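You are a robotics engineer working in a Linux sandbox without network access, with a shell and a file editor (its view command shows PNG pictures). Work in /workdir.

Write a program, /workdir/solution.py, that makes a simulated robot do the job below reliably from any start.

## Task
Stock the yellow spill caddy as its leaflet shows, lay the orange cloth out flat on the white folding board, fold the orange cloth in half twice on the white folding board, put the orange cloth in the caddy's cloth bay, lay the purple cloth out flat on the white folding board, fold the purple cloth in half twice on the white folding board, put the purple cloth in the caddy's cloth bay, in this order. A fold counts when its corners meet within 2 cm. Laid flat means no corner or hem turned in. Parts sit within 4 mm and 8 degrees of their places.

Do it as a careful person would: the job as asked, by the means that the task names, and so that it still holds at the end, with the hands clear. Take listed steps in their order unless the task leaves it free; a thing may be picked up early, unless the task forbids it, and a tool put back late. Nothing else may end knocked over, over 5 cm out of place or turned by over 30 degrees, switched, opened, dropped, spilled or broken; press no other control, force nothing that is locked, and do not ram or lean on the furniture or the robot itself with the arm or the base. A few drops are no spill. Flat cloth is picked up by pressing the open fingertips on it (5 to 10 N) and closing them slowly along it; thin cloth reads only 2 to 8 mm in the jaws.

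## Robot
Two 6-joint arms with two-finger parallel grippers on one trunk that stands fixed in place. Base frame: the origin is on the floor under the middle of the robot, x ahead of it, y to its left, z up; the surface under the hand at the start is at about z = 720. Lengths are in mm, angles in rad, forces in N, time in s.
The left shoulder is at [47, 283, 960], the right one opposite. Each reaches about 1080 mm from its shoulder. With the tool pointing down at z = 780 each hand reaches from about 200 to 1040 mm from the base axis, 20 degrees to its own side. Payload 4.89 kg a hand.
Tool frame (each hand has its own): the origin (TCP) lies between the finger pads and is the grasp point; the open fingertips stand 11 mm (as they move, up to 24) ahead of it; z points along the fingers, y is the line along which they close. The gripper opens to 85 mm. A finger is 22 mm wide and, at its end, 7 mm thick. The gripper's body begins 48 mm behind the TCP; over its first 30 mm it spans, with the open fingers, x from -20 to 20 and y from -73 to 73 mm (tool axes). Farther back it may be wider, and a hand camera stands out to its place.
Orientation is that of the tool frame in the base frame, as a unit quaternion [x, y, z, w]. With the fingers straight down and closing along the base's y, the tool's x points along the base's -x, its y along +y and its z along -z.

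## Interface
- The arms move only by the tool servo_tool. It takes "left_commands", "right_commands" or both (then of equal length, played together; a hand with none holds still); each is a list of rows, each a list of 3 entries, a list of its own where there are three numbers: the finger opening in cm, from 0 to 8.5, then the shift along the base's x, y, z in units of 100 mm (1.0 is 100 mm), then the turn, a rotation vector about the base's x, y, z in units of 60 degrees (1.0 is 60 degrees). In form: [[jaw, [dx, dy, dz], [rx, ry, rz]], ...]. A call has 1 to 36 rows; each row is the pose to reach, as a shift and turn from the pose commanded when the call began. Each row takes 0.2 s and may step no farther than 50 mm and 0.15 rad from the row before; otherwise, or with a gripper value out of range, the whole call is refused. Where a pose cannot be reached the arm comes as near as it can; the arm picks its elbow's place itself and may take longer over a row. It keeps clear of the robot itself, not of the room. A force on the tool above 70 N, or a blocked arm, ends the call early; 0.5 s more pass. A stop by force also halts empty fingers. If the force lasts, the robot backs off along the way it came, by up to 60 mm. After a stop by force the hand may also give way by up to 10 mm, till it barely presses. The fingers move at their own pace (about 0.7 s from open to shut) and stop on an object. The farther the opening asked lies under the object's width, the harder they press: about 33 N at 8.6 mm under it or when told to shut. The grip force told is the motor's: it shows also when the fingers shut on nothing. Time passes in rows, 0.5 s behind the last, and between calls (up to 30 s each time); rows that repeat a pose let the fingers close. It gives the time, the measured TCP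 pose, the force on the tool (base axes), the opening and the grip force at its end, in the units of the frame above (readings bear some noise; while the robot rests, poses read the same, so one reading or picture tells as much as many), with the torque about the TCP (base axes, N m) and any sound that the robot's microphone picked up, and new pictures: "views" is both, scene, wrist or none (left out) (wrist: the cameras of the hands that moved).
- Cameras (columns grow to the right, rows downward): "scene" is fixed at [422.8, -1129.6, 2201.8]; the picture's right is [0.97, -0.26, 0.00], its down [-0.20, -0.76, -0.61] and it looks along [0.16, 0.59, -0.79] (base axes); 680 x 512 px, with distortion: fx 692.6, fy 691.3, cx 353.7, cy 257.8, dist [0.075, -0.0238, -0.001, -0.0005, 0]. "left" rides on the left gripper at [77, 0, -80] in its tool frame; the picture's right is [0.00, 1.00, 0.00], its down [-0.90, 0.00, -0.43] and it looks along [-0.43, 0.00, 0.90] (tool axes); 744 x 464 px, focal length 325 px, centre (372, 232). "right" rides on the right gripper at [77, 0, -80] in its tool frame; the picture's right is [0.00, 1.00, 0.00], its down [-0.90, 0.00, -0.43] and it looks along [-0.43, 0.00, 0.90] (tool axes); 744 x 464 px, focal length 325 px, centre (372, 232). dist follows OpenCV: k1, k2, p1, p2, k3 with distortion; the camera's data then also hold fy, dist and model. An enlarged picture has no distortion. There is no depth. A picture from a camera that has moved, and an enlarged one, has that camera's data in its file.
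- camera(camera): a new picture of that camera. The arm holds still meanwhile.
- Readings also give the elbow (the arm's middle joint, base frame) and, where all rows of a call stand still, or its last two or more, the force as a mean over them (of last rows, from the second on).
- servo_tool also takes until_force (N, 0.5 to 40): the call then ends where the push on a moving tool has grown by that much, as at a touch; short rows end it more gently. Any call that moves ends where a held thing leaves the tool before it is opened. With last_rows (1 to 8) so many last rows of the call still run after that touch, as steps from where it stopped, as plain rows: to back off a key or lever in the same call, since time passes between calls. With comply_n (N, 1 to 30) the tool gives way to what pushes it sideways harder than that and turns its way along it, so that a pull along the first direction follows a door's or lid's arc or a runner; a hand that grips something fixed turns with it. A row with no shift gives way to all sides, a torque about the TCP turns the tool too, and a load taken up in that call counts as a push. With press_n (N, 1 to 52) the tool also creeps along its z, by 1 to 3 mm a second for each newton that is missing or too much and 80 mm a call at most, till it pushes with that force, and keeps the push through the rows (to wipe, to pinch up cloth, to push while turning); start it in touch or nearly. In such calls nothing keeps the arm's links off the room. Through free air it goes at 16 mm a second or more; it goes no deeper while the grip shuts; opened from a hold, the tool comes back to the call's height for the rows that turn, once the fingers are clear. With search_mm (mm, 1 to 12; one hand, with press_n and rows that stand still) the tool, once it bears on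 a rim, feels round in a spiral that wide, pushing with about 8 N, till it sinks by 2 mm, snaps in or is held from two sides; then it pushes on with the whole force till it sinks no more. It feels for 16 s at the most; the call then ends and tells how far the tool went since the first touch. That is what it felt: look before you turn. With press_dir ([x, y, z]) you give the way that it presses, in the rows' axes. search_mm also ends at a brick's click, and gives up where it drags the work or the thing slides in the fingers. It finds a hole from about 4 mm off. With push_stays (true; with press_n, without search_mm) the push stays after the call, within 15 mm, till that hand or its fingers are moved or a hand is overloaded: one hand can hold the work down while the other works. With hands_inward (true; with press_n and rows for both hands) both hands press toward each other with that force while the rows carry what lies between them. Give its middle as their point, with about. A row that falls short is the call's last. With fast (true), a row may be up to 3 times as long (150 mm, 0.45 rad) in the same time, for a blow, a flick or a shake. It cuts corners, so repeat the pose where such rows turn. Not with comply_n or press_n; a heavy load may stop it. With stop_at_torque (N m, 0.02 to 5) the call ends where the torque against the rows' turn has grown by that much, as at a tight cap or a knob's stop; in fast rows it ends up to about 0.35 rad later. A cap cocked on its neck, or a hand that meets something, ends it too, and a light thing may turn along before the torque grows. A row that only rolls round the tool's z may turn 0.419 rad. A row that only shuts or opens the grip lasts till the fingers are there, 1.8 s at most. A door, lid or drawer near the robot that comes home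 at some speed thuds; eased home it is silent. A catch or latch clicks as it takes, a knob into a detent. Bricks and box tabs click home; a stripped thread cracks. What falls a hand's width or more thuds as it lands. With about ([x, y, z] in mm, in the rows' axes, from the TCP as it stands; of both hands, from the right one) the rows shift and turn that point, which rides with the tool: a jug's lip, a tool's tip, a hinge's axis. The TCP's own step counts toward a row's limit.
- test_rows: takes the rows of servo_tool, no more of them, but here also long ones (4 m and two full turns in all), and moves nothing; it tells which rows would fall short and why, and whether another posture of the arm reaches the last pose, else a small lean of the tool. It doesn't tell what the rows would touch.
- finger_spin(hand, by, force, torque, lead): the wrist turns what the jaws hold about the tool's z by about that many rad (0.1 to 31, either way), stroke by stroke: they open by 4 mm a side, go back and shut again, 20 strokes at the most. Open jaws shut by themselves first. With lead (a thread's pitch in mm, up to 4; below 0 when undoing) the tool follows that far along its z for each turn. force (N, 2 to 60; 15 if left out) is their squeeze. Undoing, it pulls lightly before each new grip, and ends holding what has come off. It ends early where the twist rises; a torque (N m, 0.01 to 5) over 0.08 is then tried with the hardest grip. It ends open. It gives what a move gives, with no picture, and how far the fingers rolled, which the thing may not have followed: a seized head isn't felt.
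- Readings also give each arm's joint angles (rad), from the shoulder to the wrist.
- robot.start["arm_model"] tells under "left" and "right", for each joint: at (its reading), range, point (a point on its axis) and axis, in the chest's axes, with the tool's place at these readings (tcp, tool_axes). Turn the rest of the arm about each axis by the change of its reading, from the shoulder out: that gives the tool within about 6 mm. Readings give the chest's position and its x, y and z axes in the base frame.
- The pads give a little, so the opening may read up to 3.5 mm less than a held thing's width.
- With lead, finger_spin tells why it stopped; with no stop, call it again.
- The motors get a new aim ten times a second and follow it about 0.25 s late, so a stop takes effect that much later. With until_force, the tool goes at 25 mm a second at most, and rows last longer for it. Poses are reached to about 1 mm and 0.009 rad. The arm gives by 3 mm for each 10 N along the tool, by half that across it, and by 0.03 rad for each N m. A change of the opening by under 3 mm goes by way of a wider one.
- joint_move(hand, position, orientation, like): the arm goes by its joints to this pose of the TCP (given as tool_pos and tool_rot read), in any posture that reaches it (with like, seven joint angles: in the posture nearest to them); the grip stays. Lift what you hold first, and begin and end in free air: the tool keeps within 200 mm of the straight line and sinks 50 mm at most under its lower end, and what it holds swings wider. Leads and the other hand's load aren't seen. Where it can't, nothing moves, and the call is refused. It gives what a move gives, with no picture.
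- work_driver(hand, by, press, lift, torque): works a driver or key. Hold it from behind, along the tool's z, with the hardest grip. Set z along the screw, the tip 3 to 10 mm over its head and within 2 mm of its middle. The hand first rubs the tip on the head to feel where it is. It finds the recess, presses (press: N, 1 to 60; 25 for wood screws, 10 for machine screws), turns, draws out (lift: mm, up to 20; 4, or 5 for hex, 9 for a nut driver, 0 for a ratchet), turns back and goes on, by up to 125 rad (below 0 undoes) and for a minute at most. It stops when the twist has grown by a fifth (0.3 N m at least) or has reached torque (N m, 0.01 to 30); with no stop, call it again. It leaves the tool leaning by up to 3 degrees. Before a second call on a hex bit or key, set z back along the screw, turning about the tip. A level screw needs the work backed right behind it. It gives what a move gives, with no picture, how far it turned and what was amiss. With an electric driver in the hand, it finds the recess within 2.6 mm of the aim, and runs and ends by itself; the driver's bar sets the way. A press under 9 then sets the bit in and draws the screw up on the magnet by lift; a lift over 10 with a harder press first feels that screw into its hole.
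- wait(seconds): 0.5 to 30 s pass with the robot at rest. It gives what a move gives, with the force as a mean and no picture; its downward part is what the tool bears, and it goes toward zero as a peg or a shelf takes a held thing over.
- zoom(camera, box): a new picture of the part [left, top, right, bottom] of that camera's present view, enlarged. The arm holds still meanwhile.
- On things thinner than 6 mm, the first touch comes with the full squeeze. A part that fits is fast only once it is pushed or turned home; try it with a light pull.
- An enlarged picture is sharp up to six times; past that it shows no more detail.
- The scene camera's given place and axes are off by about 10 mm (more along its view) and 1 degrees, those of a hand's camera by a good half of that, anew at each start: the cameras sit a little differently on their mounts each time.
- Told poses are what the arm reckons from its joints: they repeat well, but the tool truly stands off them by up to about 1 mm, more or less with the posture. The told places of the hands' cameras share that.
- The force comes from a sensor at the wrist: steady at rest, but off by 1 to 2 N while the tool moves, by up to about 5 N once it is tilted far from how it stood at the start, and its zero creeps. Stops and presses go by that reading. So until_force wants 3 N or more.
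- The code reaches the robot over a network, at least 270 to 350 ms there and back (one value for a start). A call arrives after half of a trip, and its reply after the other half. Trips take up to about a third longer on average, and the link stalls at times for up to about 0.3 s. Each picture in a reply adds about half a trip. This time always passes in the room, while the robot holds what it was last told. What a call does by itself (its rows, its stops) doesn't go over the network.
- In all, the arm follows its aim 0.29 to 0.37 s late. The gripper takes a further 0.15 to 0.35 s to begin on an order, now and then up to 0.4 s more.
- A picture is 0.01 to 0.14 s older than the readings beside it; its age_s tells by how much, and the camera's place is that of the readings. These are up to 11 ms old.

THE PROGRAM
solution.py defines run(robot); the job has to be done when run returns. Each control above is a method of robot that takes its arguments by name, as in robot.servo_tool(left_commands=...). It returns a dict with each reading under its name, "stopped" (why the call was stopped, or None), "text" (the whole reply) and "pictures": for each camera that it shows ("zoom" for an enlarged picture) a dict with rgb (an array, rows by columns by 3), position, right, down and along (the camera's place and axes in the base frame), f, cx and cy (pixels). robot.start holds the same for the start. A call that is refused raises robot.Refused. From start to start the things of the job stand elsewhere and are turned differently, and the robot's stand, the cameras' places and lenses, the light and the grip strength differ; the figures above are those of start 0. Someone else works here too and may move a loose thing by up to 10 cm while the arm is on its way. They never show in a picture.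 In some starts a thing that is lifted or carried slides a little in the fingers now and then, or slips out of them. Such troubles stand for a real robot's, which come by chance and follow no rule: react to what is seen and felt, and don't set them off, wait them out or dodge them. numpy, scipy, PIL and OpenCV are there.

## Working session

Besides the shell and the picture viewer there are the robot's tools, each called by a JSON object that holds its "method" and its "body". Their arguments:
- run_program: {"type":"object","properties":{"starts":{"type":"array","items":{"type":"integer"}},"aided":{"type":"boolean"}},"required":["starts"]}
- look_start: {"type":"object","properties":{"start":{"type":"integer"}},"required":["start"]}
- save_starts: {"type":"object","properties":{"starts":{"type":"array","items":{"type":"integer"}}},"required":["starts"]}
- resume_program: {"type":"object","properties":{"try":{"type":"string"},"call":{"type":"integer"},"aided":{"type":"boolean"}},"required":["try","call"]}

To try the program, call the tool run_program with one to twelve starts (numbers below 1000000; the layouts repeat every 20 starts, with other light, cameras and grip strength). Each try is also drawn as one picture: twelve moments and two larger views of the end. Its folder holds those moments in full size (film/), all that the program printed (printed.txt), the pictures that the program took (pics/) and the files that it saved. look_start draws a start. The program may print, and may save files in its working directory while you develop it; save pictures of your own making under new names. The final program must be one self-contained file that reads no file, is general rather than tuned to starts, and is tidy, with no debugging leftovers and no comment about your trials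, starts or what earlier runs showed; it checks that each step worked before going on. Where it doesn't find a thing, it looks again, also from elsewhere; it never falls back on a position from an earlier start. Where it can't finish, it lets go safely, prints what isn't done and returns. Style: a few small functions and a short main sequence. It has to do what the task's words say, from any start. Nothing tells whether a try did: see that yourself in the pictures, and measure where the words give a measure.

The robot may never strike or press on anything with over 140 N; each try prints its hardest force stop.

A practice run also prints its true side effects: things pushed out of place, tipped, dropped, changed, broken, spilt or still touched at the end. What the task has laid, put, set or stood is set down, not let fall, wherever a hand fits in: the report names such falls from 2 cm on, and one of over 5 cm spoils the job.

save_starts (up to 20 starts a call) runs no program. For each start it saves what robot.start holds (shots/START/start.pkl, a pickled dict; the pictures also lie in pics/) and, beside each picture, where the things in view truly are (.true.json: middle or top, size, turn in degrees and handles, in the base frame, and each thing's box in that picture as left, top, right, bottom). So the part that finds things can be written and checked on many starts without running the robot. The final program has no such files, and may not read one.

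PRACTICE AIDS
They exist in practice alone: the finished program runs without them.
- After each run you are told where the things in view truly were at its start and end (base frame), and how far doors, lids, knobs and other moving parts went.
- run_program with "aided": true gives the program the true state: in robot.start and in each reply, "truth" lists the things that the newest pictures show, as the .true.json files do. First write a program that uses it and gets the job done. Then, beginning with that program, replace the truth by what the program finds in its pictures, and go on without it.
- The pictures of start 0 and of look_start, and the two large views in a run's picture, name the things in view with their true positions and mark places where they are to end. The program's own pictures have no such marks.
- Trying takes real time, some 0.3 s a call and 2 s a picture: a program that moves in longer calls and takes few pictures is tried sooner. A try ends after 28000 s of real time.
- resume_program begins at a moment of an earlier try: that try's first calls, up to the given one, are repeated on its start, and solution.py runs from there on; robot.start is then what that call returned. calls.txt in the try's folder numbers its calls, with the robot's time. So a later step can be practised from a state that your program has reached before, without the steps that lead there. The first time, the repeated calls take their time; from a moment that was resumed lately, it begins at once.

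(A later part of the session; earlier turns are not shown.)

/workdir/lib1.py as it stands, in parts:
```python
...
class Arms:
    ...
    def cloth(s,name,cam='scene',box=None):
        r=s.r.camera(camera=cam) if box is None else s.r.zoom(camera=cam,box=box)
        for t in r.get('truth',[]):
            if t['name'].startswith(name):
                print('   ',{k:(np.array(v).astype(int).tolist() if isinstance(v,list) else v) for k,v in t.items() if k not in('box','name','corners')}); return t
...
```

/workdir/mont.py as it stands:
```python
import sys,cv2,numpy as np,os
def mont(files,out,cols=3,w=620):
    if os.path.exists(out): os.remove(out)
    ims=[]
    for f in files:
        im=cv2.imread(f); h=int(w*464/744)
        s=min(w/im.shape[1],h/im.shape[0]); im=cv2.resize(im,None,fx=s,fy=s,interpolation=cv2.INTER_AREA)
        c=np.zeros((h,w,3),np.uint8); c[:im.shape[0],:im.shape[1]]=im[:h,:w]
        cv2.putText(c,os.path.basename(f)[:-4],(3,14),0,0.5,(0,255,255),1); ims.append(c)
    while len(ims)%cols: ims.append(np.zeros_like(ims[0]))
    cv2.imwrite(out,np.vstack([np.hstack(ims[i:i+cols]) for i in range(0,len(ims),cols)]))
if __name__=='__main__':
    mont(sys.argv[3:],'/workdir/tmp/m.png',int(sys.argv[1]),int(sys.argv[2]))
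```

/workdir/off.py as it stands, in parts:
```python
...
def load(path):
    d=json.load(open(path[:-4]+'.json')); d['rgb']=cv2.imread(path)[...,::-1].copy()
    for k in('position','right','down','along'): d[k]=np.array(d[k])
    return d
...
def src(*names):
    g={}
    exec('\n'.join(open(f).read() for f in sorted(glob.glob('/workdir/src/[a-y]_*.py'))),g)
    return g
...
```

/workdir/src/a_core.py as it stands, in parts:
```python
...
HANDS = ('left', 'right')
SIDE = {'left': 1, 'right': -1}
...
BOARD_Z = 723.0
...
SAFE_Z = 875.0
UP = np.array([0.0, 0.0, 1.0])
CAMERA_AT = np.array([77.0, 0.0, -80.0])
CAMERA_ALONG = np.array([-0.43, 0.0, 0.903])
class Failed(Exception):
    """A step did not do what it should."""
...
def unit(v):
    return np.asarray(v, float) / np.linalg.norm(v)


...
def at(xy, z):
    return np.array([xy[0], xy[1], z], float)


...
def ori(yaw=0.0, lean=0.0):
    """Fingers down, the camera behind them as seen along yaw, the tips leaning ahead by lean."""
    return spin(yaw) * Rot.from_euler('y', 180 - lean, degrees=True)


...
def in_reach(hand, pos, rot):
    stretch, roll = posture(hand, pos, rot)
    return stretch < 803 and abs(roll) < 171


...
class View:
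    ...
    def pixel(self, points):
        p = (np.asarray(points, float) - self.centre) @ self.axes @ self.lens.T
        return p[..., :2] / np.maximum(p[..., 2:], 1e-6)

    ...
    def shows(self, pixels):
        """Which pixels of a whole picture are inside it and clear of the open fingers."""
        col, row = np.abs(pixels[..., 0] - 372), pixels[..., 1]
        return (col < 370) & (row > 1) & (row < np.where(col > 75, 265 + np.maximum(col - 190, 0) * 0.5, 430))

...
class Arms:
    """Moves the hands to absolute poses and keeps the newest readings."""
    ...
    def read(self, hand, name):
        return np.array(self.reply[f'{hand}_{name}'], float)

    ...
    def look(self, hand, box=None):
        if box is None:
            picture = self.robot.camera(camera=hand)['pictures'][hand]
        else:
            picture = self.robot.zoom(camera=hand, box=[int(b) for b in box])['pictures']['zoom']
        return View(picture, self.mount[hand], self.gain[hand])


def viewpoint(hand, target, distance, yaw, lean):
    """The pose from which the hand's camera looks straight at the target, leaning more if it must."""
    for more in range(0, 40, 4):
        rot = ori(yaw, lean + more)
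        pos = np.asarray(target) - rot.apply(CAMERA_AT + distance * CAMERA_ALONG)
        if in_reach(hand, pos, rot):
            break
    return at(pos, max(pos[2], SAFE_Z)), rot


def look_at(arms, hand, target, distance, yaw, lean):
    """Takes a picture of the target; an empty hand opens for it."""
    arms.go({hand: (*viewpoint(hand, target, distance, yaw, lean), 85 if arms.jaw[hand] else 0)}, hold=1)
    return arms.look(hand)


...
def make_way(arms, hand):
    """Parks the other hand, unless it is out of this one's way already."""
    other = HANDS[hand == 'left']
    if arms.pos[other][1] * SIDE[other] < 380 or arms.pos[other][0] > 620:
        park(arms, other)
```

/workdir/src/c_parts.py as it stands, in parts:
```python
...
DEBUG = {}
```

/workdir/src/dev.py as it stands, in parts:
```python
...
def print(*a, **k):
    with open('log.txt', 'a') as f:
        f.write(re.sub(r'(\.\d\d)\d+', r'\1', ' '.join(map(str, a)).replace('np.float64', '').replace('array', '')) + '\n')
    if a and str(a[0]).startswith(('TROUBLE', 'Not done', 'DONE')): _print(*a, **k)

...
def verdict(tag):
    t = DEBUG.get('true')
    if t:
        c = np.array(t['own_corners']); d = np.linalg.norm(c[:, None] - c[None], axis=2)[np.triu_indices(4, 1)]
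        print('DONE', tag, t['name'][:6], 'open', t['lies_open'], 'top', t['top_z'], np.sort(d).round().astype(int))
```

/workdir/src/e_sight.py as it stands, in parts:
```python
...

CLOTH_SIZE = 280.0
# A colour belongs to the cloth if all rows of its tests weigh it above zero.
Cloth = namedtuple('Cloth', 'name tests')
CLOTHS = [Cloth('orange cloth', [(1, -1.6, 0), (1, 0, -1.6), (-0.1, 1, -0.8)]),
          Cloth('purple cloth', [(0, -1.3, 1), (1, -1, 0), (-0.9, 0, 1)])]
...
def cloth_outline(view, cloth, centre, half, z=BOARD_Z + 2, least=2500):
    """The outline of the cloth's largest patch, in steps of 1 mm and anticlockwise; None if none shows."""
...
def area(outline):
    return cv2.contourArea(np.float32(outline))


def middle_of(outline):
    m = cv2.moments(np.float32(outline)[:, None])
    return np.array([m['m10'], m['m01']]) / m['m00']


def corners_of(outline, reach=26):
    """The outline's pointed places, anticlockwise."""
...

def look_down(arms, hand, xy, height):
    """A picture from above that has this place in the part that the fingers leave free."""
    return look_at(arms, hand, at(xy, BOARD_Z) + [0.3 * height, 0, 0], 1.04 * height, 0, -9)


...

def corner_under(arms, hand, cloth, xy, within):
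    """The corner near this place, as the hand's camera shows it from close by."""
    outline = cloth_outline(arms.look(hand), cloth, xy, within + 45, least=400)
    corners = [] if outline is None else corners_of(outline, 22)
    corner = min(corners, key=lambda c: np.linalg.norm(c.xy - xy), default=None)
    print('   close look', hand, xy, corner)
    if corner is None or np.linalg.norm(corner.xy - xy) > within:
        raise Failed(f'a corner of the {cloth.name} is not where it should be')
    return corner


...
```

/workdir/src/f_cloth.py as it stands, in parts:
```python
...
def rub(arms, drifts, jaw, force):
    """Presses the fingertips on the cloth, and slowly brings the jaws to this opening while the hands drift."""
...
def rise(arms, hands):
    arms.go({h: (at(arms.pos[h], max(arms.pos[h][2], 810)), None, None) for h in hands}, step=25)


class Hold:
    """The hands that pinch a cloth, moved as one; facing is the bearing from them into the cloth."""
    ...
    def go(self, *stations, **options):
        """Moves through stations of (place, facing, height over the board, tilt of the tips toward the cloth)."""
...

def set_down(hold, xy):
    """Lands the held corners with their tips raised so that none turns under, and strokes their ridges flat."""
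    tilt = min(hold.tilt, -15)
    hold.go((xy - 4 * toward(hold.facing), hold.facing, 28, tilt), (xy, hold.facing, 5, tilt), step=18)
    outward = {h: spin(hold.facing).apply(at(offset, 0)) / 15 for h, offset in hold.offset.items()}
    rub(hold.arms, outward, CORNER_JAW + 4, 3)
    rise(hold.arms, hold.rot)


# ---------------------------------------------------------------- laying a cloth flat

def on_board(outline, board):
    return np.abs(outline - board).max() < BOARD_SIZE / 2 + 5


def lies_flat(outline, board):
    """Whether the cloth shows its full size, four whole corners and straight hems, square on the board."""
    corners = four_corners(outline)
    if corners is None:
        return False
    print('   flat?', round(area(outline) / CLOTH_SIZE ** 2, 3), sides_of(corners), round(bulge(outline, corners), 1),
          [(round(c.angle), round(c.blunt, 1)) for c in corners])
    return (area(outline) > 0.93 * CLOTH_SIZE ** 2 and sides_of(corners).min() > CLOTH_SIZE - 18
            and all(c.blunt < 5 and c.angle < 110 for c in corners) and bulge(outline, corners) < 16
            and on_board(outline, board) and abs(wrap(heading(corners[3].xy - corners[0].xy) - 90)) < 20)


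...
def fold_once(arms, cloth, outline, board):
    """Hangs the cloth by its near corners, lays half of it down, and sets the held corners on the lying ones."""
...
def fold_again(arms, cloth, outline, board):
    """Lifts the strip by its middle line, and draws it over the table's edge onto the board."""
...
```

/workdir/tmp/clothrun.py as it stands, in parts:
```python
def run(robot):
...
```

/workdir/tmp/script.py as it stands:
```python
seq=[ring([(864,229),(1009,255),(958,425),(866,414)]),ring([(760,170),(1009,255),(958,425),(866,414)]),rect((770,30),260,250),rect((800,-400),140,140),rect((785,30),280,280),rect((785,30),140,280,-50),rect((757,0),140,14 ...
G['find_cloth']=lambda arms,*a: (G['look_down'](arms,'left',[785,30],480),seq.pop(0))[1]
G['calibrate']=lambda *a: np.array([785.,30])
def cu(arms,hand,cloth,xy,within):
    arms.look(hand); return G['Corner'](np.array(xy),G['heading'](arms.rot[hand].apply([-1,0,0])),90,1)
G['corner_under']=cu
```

View /workdir/tmp/m.png

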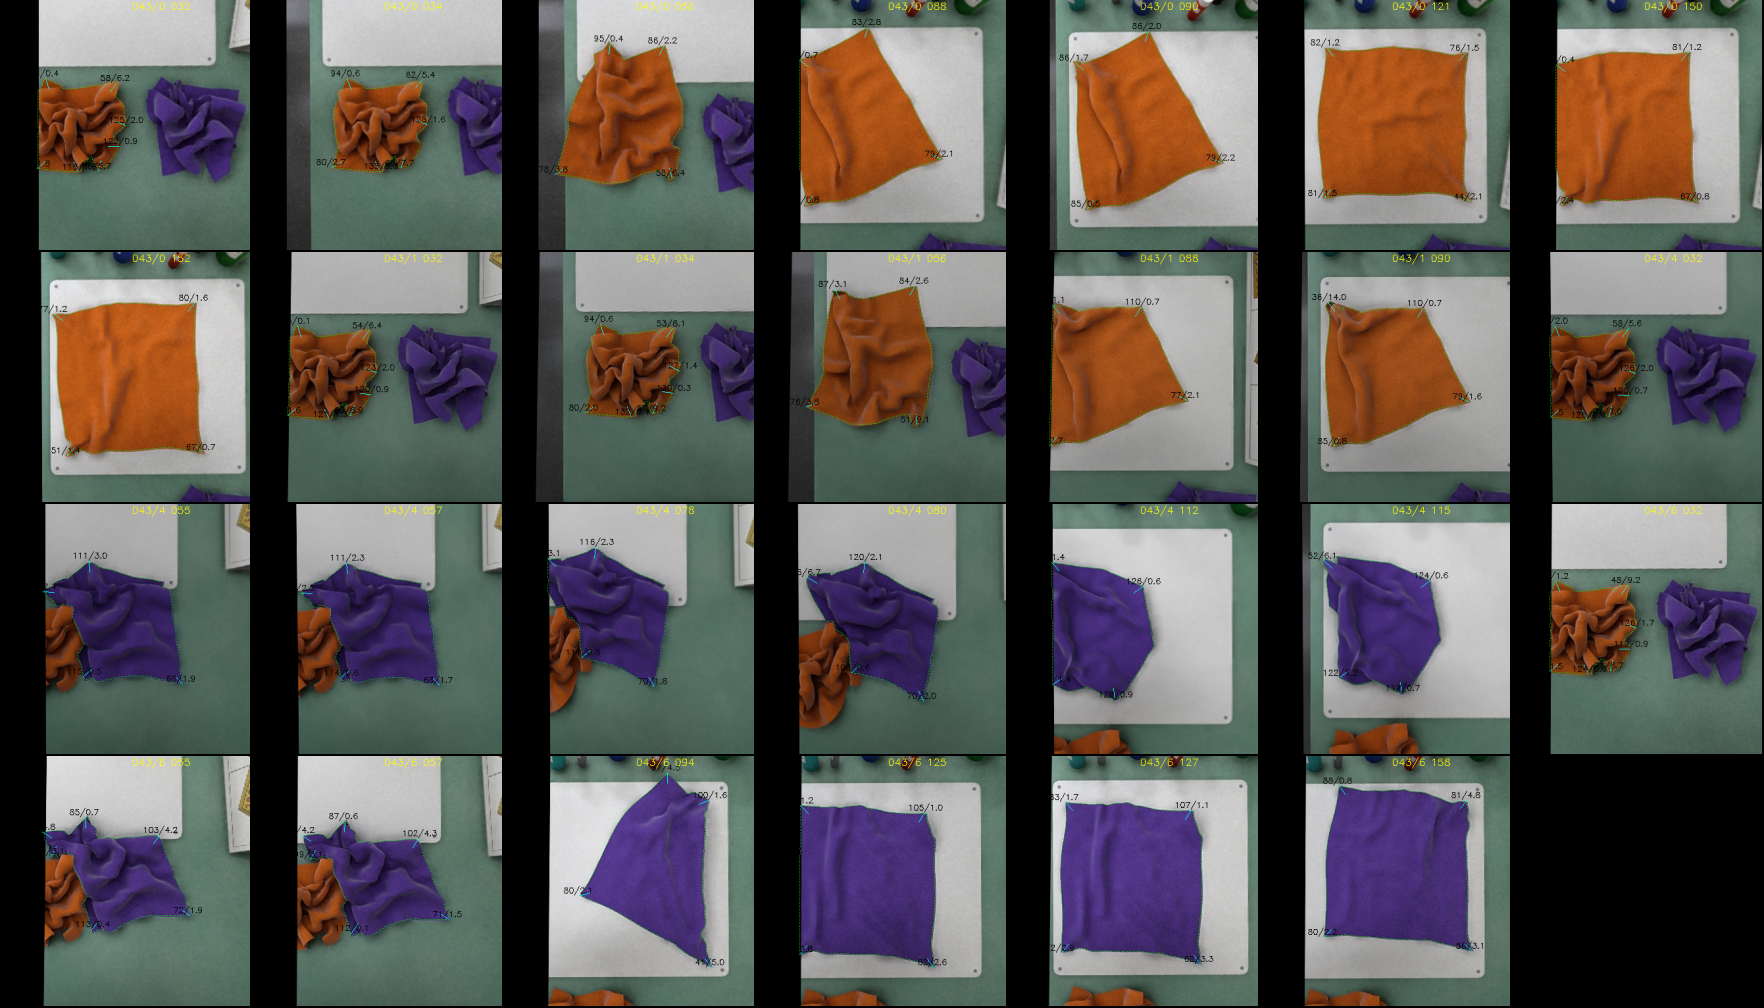

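```bash
cd /workdir && awk '/^def run/{p=1} p' runs/007_start0/solution.py | cut -c1-200; cat runs/007_start0/printed.txt | cut -c1-200; ls runs/043_start0/pics/*.png | xargs -n1 basename | awk -F_ '$1>90 && $1<125' | tr '\n' ' '; python3 mont.py 4 420 $(ls runs/043_start0/pics/*.png | awk -F'[/_]' '$5>90 && $5<120')
```

```text
def run(robot):
    A = Arms(robot)
    t0=time.time()
    cl=np.array([737,215.]); cr=np.array([860,-39.])
    e=ang(cl-cr)  # edge direction
    dl=e+135; dr=e+45
    gl=cl+dirv(dl)*22; gr=cr+dirv(dr)*22
    print(wrap(dl,180),wrap(dr,180))
    # the far edge is held; the body lies toward the robot
    yl=wrap(dl,180); yr=wrap(dr,180)
    A.go(left=([*gl,900],ori(yl),34),right=([*gr,950],ori(yr),34))
    pinch(A,{'left':(gl,ori(yl)),'right':(gr,ori(yr))},views='wrist')
    w=np.linalg.norm(gl-gr)/2
    print(w)
    A.go(left=([*gl,850],None,None),right=([*gr,850],None,None),step=25); A.show('up'); 
    A.go(left=([760,30+w,1080],ori(45),None),right=([760,30-w,1080],ori(-45),None),step=25,hold=4); A.show('hang'); A.cloth('orange',box=BOX)
    for k in (5,10):
        A.go(left=([760,30+w+k,1080],None,None),right=([760,30-w-k,1080],None,None),step=25,hold=2); A.show('hang'); 
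    A.cloth('orange',box=BOX)
    print(time.time()-t0)
70.83867767571002 -19.161322324289983
pinch t=44.0 l p=[730.9, 194.1, 748.1] F=[0.9, -0.6, 6.9] w=2.7 g=12; r p=[839.8, -31.0, 748.9] F=[-0.5, 1.0, 6.8] w=1.6 g=33; 
125.55087954439013
up t=46.4 l p=[728.8, 194.3, 845.4] F=[0.3, -0.4, -0.7] w=2.7 g=12; r p=[838.7, -33.1, 845.4] F=[-0.3, 0.2, -0.7] w=1.1 g=32; 
hang t=50.4 l p=[759.2, 156.2, 1080.3] F=[0.1, -0.2, -0.4] w=2.4 g=12; r p=[759.7, -95.3, 1079.2] F=[-0.2, -0.1, -0.5] w=0.8 g=33; 
    {'centre': [741, 26, 950], 'top_z': 1065.0, 'own_corners': [[774, 170, 1059], [729, 173, 834], [742, -101, 811], [781, -88, 1040]], 'lies_open': 0.15}
hang t=52.5 l p=[760.7, 160.3, 1080.1] F=[-0.2, -1.3, -0.6] w=2.4 g=12; r p=[760.5, -100.7, 1080.6] F=[0.0, 1.5, -0.1] w=0.8 g=33; 
hang t=54.1 l p=[759.8, 163.8, 1080.0] F=[-0.1, -5.8, -0.5] w=2.7 g=12; r p=[760.0, -104.2, 1080.8] F=[-0.2, 5.4, 0.0] w=0.8 g=33; 
    {'centre': [739, 26, 955], 'top_z': 1064.0, 'own_corners': [[774, 177, 1059], [729, 170, 835], [739, -100, 816], [782, -95, 1042]], 'lies_open': 0.15}
106.51738929748535
094_left.png 095_right.png 102_left.png 103_right.png 105_left.png 106_right.png 109_left.png 110_right.png 112_left.png 113_right.png 121_left.png 124_left.png 
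```

View /workdir/tmp/m.png

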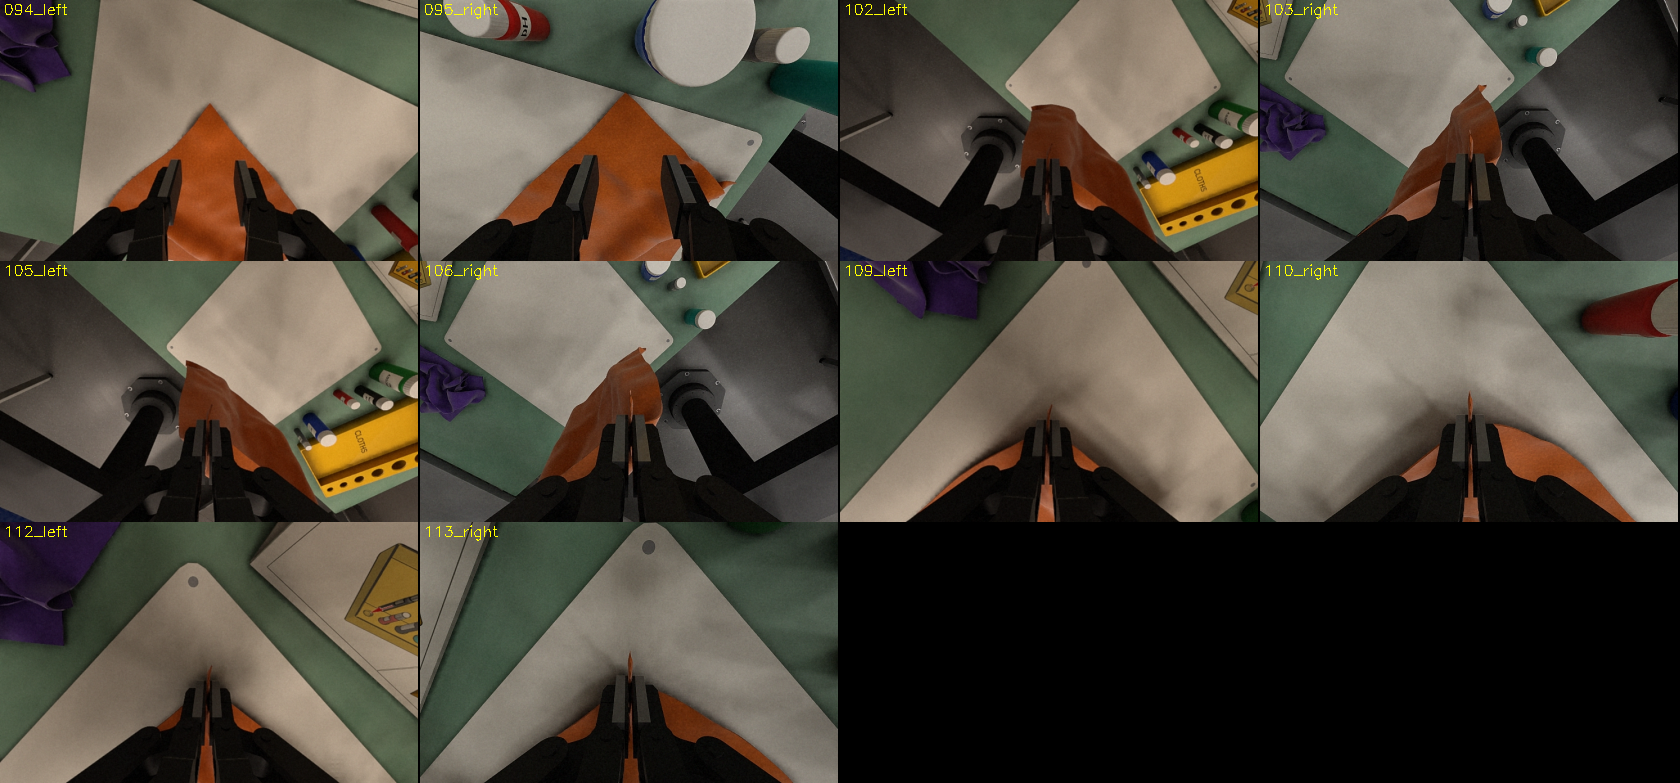

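```bash
cd /workdir && awk '$0~/17[0-9]\.[0-9]/' runs/043_start0/calls.txt | cut -c1-100; python3 - <<'EOF'
s=open('src/a_core.py').read()
s=s.replace('''def viewpoint(hand, target, distance, yaw, lean):
    """The pose from which the hand's camera looks straight at the target, leaning more if it must."""
    for more in range(0, 40, 4):
        rot = ori(yaw, lean + more)
        pos = np.asarray(target) - rot.apply(CAMERA_AT + distance * CAMERA_ALONG)
        if in_reach(hand, pos, rot):
            break
    return at(pos, max(pos[2], SAFE_Z)), rot


def look_at(arms, hand, target, distance, yaw, lean):
    """Takes a picture of the target; an empty hand opens for it."""
    arms.go({hand: (*viewpoint(hand, target, distance, yaw, lean), 85 if arms.jaw[hand] else 0)}, hold=1)
    return arms.look(hand)
''','''def look_at(arms, hand, target, distance, yaw, lean, sight=CAMERA_ALONG):
    """Takes a picture with the target on this line of sight, leaning more if need be; an empty hand opens for it."""
    for more in range(0, 40, 4):
        rot = ori(yaw, lean + more)
        pos = np.asarray(target) - rot.apply(CAMERA_AT + distance * sight)
        if in_reach(hand, pos, rot):
            break
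    arms.go({hand: (at(pos, max(pos[2], SAFE_Z)), rot, 85 if arms.jaw[hand] else 0)}, hold=1)
    return arms.look(hand)
''')
open('src/a_core.py','w').write(s)
s=open('src/e_sight.py').read()
a=s.index("def look_down"); b=s.index("def corner_under")
s=s[:a]+'''def enlarged(arms, hand, view, outline):
    """An enlarged picture of the part of the view that holds this outline."""
    pixels = view.pixel(np.insert(outline, 2, BOARD_Z, axis=1))
    return arms.look(hand, np.clip([*pixels.min(axis=0) - 12, *pixels.max(axis=0) + 12], 0, [744, 464] * 2))


def find_cloth(arms, cloth, near):
    """The cloth's outline from above, looking at this place first and then all over the table."""
    for spot in (near, [800, 320], [800, -400], [800, 0]):
        for last in (False, False, True):
            hand = 'left' if spot[1] > -140 else 'right'
            make_way(arms, hand)
            view = look_at(arms, hand, at(spot, BOARD_Z), 540, 0, -5, ABOVE_FINGERS)
            outline = cloth_outline(view, cloth, [820, spot[1]], 400)
            if outline is None:
                break
            whole = view.shows(view.pixel(np.insert(outline, 2, BOARD_Z, axis=1))[:, None] + [[0, -4], [0, 4]]).all()
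            if last or whole and abs(middle_of(outline)[1] - spot[1]) < 120:
                sharp = cloth_outline(enlarged(arms, hand, view, outline), cloth, middle_of(outline), np.ptp(outline, axis=0).max())
                return outline if sharp is None else sharp
            spot = middle_of(outline)
    raise Failed(f'the {cloth.name} was not found')


'''+s[b:]
s=s.replace("CLOTH_SIZE = 280.0\n","CLOTH_SIZE = 280.0\nABOVE_FINGERS = np.array([-0.154, 0.0, 0.988])\n")
open('src/e_sight.py','w').write(s)
s=open('src/f_cloth.py').read()
a=s.index("def set_down"); b=s.index("# ---------------------------------------------------------------- laying")
s=s[:a]+'''def set_down(hold, xy):
    """Lands the held corners and lets go of them."""
    hold.go((xy, hold.facing, 5, min(hold.tilt, 0)), step=18)
    hold.arms.go({h: (None, None, 30) for h in hold.rot}, hold=3)


def stroke_out(arms, hands):
    """Flattens the ridges of two corners just let go, by drawing them outward under the opening fingertips."""
    inward = {h: unit(arms.rot[h].apply([-1, 0, 0]) * [1, 1, 0]) for h in hands}
    arms.go({h: (arms.pos[h] + 14 * inward[h] + 2 * UP, None, None) for h in hands})
    rub(arms, {h: -16 * inward[h] for h in hands}, 54, 3)
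    rise(arms, hands)


'''+s[b:]
open('src/f_cloth.py','w').write(s)
EOF
sed -i "s/G\['look_down'\](arms,'left',\[785,30\],480)/G['look_at'](arms,'left',[785,30,723],540,0,-5,G['ABOVE_FINGERS'])/" tmp/script.py
cat > mounts.py <<'EOF'
"""mounts.py run: prints python lines that restore the run's calibration"""
from off import *
G=src(); d='runs/'+sys.argv[1]
for h in('left','right'):
    F=[f for f in sorted(glob.glob(f'{d}/pics/*_{h}.png')) if '000_' not in f][:5]
    V=[G['View'](load(f)) for f in F]; c,k=G['find_board'](V[0]); m=G['fit_mount'](V,c+0.93*(k-c))
    w=np.median(G['Plan'](V[0],c,120,723,4).rgb.reshape(-1,3),axis=0)
    print(f"    arms.mount['{h}'] = np.array({m.round(3).tolist()}); arms.gain['{h}'] = np.array({(0.8/w).astype(float).round(3).tolist()})")
EOF
python3 mounts.py 043_start0 > tmp/cal0.txt; cat tmp/cal0.txt
cat > res.sh <<'EOF'
#!/bin/bash
# res.sh calfile cloth_index < body
(echo; echo "def run(robot):"; echo "    arms = Arms(robot); board = np.array([785., 30]); cloth = CLOTHS[$2]; DEBUG['cloth'] = cloth.name"; cat tmp/$1; cat -) | ./build.sh
EOF
cat > lastlog.sh <<'EOF'
#!/bin/bash
d=$(ls -d /workdir/runs/* | tail -1); echo $d; cut -c1-190 $d/log.txt
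python3 /workdir/mont.py ${1:-4} ${2:-420} $(ls $d/pics/*.png | grep -v 000_ | ${3:-cat})
EOF
chmod +x res.sh lastlog.sh
./res.sh cal0.txt 0 <<'EOF'
    hold = Hold(arms, HANDS, 180)
    hold.tilt = -10; hold.rot = {h: ori(45 * SIDE[h]) for h in HANDS}
    hold.go((board + [90, 0], 180, 20, 0))
    set_down(hold, board + [112, 0])
    [arms.look(h) for h in HANDS]
    stroke_out(arms, HANDS)
    [arms.look(h) for h in HANDS]
    lies_flat(find_cloth(arms, cloth, board), board)
EOF
```

```text
87 174.4 s servo_tool
88 174.7 s camera
89 175.2 s camera
90 177.6 s servo_tool
91 178.0 s camera
92 178.5 s camera
    arms.mount['left'] = np.array([2.044, -3.601, -7.301, 0.178, -0.415, -0.419]); arms.gain['left'] = np.array([1.103, 1.229, 1.408])
    arms.mount['right'] = np.array([-1.105, 2.612, 16.958, -0.052, 0.579, -0.033]); arms.gain['right'] = np.array([1.321, 1.383, 1.505])
```

{"method": "resume_program", "body": {"try": "runs/043_start0", "call": 89, "aided": true}}

```text
start 0: the program ran to its end; ended at 202 s after 15 calls; force stops 0; side effects: none; picture: runs/044_start0/film.png
truly, at the start (base frame, mm): spill caddy middle [798.0, -406.0, 735.0], turned -102.0 degrees; granule shaker middle [936.0, -196.0, 772.0], turned -97.0 degrees; degreaser bottle middle [741.0, -199.0, 767.0], turned -84.0 degrees; glove tube middle [620.0, -204.0, 762.0], turned -105.0 degrees; waste bag tube middle [879.0, -211.0, 762.0], turned -90.0 degrees; test strip tube middle [834.0, -180.0, 755.0], turned -93.0 degrees; bag tie tube middle [692.0, -209.0, 757.0], turned -108.0 degrees; orange cloth middle [704.0, 321.0, 736.0], its own corners [[745.0, 402.0, 721.0], [621.0, 398.0, 721.0], [648.0, 230.0, 724.0], [787.0, 245.0, 747.0]], 34% lying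 open; white folding board top [785.0, 30.0, 723.0], turned -90.0 degrees; caddy's cloth bay top [805.0, -376.0, 724.0], turned -102.0 degrees; purple cloth middle [919.0, 318.0, 733.0], its own corners [[958.0, 425.0, 732.0], [866.0, 414.0, 721.0], [864.0, 229.0, 721.0], [1009.0, 255.0, 721.0]], 34% lying open
truly, at the end (base frame, mm): spill caddy middle [798.0, -406.0, 735.0], turned -102.0 degrees; granule shaker middle [936.0, -196.0, 772.0], turned -97.0 degrees; degreaser bottle middle [741.0, -199.0, 767.0], turned -84.0 degrees; glove tube middle [620.0, -204.0, 762.0], turned -105.0 degrees; waste bag tube middle [879.0, -211.0, 762.0], turned -90.0 degrees; test strip tube middle [834.0, -180.0, 755.0], turned -93.0 degrees; bag tie tube middle [692.0, -209.0, 757.0], turned -108.0 degrees; orange cloth middle [789.0, 22.0, 725.0], its own corners [[928.0, 171.0, 732.0], [653.0, 161.0, 726.0], [658.0, -116.0, 729.0], [930.0, -106.0, 724.0]], 99% lying open; white folding board top [785.0, 30.0, 723.0], turned -90.0 degrees; caddy's cloth bay top [805.0, -376.0, 724.0], turned -102.0 degrees; purple cloth middle [919.0, 318.0, 733.0], its own corners [[958.0, 425.0, 732.0], [866.0, 414.0, 721.0], [864.0, 229.0, 721.0], [1009.0, 255.0, 721.0]], 34% lying open
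```

```bash
cd /workdir; ./lastlog.sh 3 500
```

```text
/workdir/runs/044_start0
   moved t=176.9 l [876 138 768] F[ 0 -1  0] w2.4 g32; r [874 -78 768] F[0 1 0] w1.9 g32; 
   moved t=178.3 l [898 138 752] F[ 0 -1  0] w2.4 g33; r [896 -78 752] F[0 0 0] w1.9 g33; 
      true [[921, 161, 738], [654, 161, 726], [657, -117, 729], [920, -103, 724]] open 0.92 top 740.0 d [267 383 264 278 375 263]
   press t=184.4 l [888 128 750] F[0 0 0] w30.5 g0; r [886 -68 749] F[0 0 1] w30.5 g0; 
   rubbed t=187.4 l [899 139 744] F[ 0 -1  3] w54.0 g0; r [898 -80 745] F[0 0 3] w54.0 g1; 
      true [[928, 171, 732], [653, 161, 726], [658, -116, 729], [930, -106, 724]] open 0.99 top 734.0 d [275 394 277 277 385 272]
   flat? 0.92 [265.9 275.2 272.7 276.8] 13.6 [(84, (0.9)), (80, (1.1)), (55, (0.7)), (80, (1.8))]
```

View /workdir/tmp/m.png

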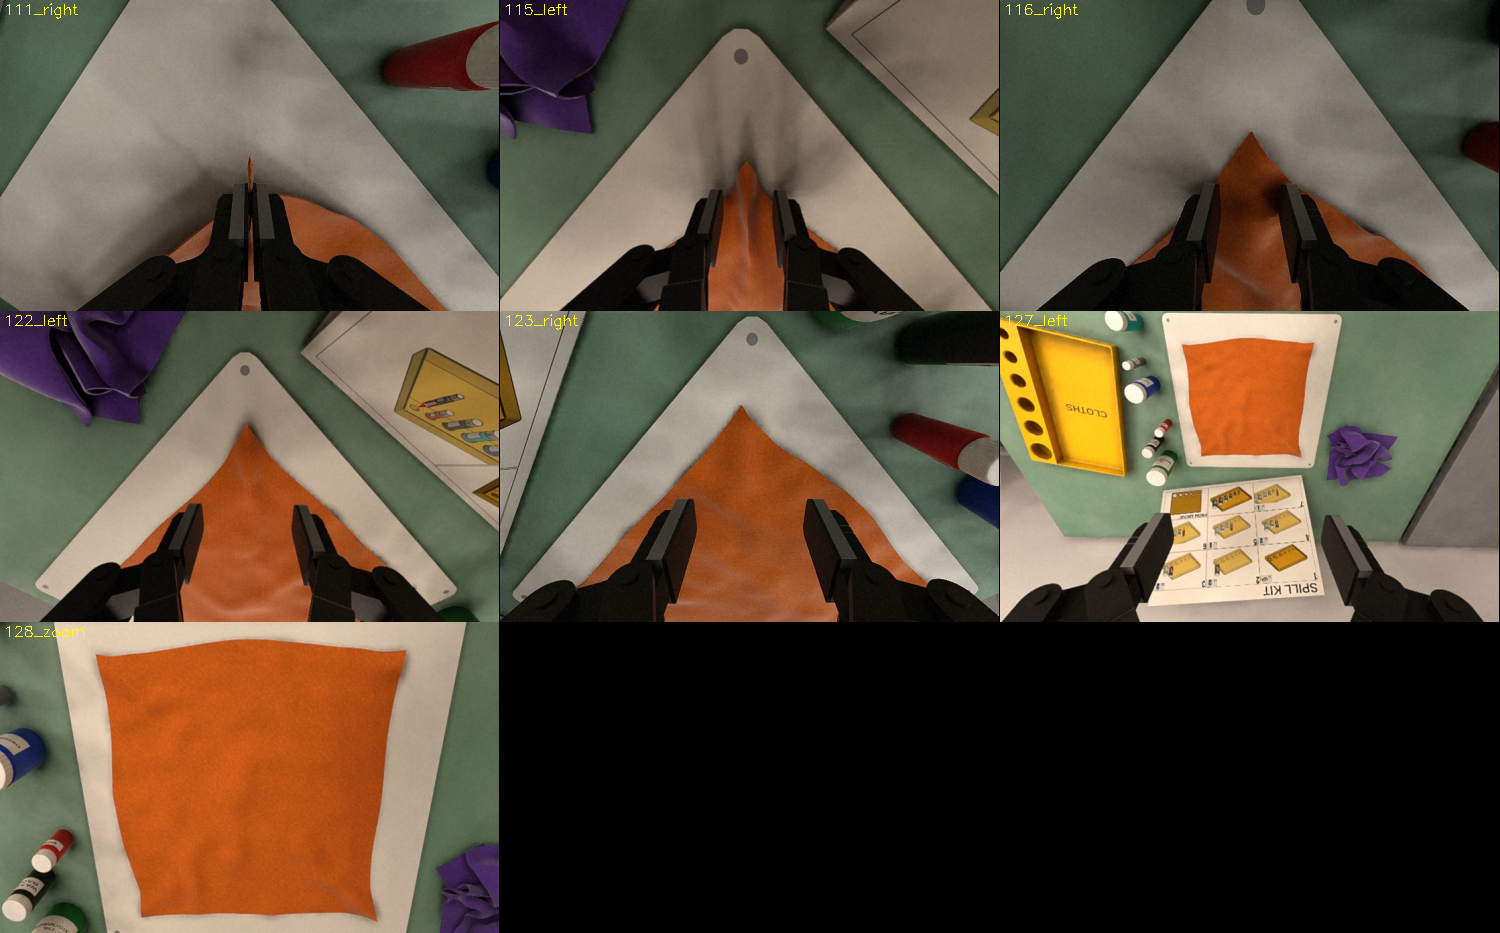

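```bash
cd /workdir && tail -2 runs/044_start0/calls.txt; sed -i 's/area(outline) > 0.93 \* CLOTH_SIZE \*\* 2 and sides_of(corners).min() > CLOTH_SIZE - 18/area(outline) > 0.895 * CLOTH_SIZE ** 2 and sides_of(corners).min() > CLOTH_SIZE - 22/; s/bulge(outline, corners) < 16/bulge(outline, corners) < 20/' src/f_cloth.py
./res.sh cal0.txt 0 <<'EOF'
    outline = find_cloth(arms, cloth, board)
    fold_once(arms, cloth, outline, board)
    outline = find_cloth(arms, cloth, board); verdict('once')
    print([(c.xy, round(c.angle), round(c.blunt, 1)) for c in corners_of(outline)], area(outline) / 280 ** 2)
    fold_again(arms, cloth, outline, board)
    outline = find_cloth(arms, cloth, board); verdict('twice')
    print([(c.xy, round(c.angle), round(c.blunt, 1)) for c in corners_of(outline)], area(outline) / 280 ** 2)
EOF
```

```text
103 201.3 s camera
104 202.0 s zoom
```

{"method": "resume_program", "body": {"try": "runs/044_start0", "call": 104, "aided": true}}

```text
start 0: the program crashed; ended at 231 s after 14 calls; force stops 0; side effects: sk orange is still touched; picture: runs/045_start0/film.png
truly, at the start (base frame, mm): spill caddy middle [798.0, -406.0, 735.0], turned -102.0 degrees; granule shaker middle [936.0, -196.0, 772.0], turned -97.0 degrees; degreaser bottle middle [741.0, -199.0, 767.0], turned -84.0 degrees; glove tube middle [620.0, -204.0, 762.0], turned -105.0 degrees; waste bag tube middle [879.0, -211.0, 762.0], turned -90.0 degrees; test strip tube middle [834.0, -180.0, 755.0], turned -93.0 degrees; bag tie tube middle [692.0, -209.0, 757.0], turned -108.0 degrees; orange cloth middle [704.0, 321.0, 736.0], its own corners [[745.0, 402.0, 721.0], [621.0, 398.0, 721.0], [648.0, 230.0, 724.0], [787.0, 245.0, 747.0]],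 34% lying open; white folding board top [785.0, 30.0, 723.0], turned -90.0 degrees; caddy's cloth bay top [805.0, -376.0, 724.0], turned -102.0 degrees; purple cloth middle [919.0, 318.0, 733.0], its own corners [[958.0, 425.0, 732.0], [866.0, 414.0, 721.0], [864.0, 229.0, 721.0], [1009.0, 255.0, 721.0]], 34% lying open
truly, at the end (base frame, mm): spill caddy middle [798.0, -406.0, 735.0], turned -102.0 degrees; granule shaker middle [936.0, -196.0, 772.0], turned -97.0 degrees; degreaser bottle middle [741.0, -199.0, 767.0], turned -84.0 degrees; glove tube middle [620.0, -204.0, 762.0], turned -105.0 degrees; waste bag tube middle [879.0, -211.0, 762.0], turned -90.0 degrees; test strip tube middle [834.0, -180.0, 755.0], turned -93.0 degrees; bag tie tube middle [692.0, -209.0, 757.0], turned -108.0 degrees; orange cloth middle [775.0, 25.0, 747.0], its own corners [[782.0, 186.0, 724.0], [849.0, 138.0, 805.0], [663.0, -10.0, 802.0], [633.0, -43.0, 728.0]], 51% lying open; white folding board top [785.0, 30.0, 723.0], turned -90.0 degrees; caddy's cloth bay top [805.0, -376.0, 724.0], turned -102.0 degrees; purple cloth middle [919.0, 318.0, 733.0], its own corners [[958.0, 425.0, 732.0], [866.0, 414.0, 721.0], [864.0, 229.0, 721.0], [1009.0, 255.0, 721.0]], 34% lying open; spill kit leaflet middle [1116.0, -14.0, 853.0], turned -81.0 degrees
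Traceback (most recent call last):
  File "solution.py", line 1222, in run
    fold_once(arms, cloth, outline, board)
    ~~~~~~~~~^^^^^^^^^^^^^^^^^^^^^^^^^^^^^
  File "solution.py", line 1160, in fold_once
    lying = [corner_under(arms, h, cloth, hem + SIDE[h] * CLOTH_SIZE / 2 * toward(FOLD_WAY + 90), 32).xy for h in HANDS]
             ~~~~~~~~~~~~^^^^^^^^^^^^^^^^^^^^^^^^^^^^^^^^^^^^^^^^^^^^^^^^^^^^^^^^^^^^^^^^^^^^^^^^^^^^
  File "solution.py", line 893, in corner_under
    raise Failed(f'a corner of the {cloth.name} is not where it should be')
<run_path>.Failed: a corner of the orange cloth is not where it should be
```

```bash
cd /workdir; ./lastlog.sh 4 420 "tail -8"
```

```text
/workdir/runs/045_start0
      true [[928, 171, 732], [653, 161, 726], [658, -116, 729], [930, -106, 724]] open 0.99 top 734.0 d [275 394 277 277 385 272]
   close look left [655.3 162.2] Corner(xy=([654.4, 158.6]), inward=(-47.29), angle=(86.56), blunt=(0.76))
   close look right [ 659.8 -114.6] Corner(xy=([ 660.3, -113.1]), inward=(47.65), angle=(91.95), blunt=(0.96))
   press t=214.1 l [675 137 747] F[-1  0 13] w38.3 g1; r [680 -92 747] F[-2 -1 10] w38.9 g1; 
   rubbed t=217.1 l [676 125 748] F[0 2 8] w1.9 g30; r [681 -79 749] F[ 0 -2  7] w2.4 g33; 
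   pinched t=218.7 l [674 124 750] F[0 0 0] w1.9 g31; r [680 -79 749] F[ 1 -1  1] w2.4 g33; 
   moved t=224.3 l [ 780  199 1039] F[-1 -1 -1] w1.9 g30; r [ 621   63 1039] F[1 0 0] w2.4 g33; 
   moved t=230.0 l [850 115 814] F[ 0 -1  0] w1.9 g30; r [691 -20 814] F[1 0 0] w2.4 g33; 
      true [[782, 186, 724], [849, 138, 805], [663, -10, 802], [633, -43, 728]] open 0.51 top 807.0 d [116 242 273 238 292  86]
   close look left [848.5 172.1] Corner(xy=([781.9, 186.1]), inward=(-81.49), angle=(70.29), blunt=(1.64))
```

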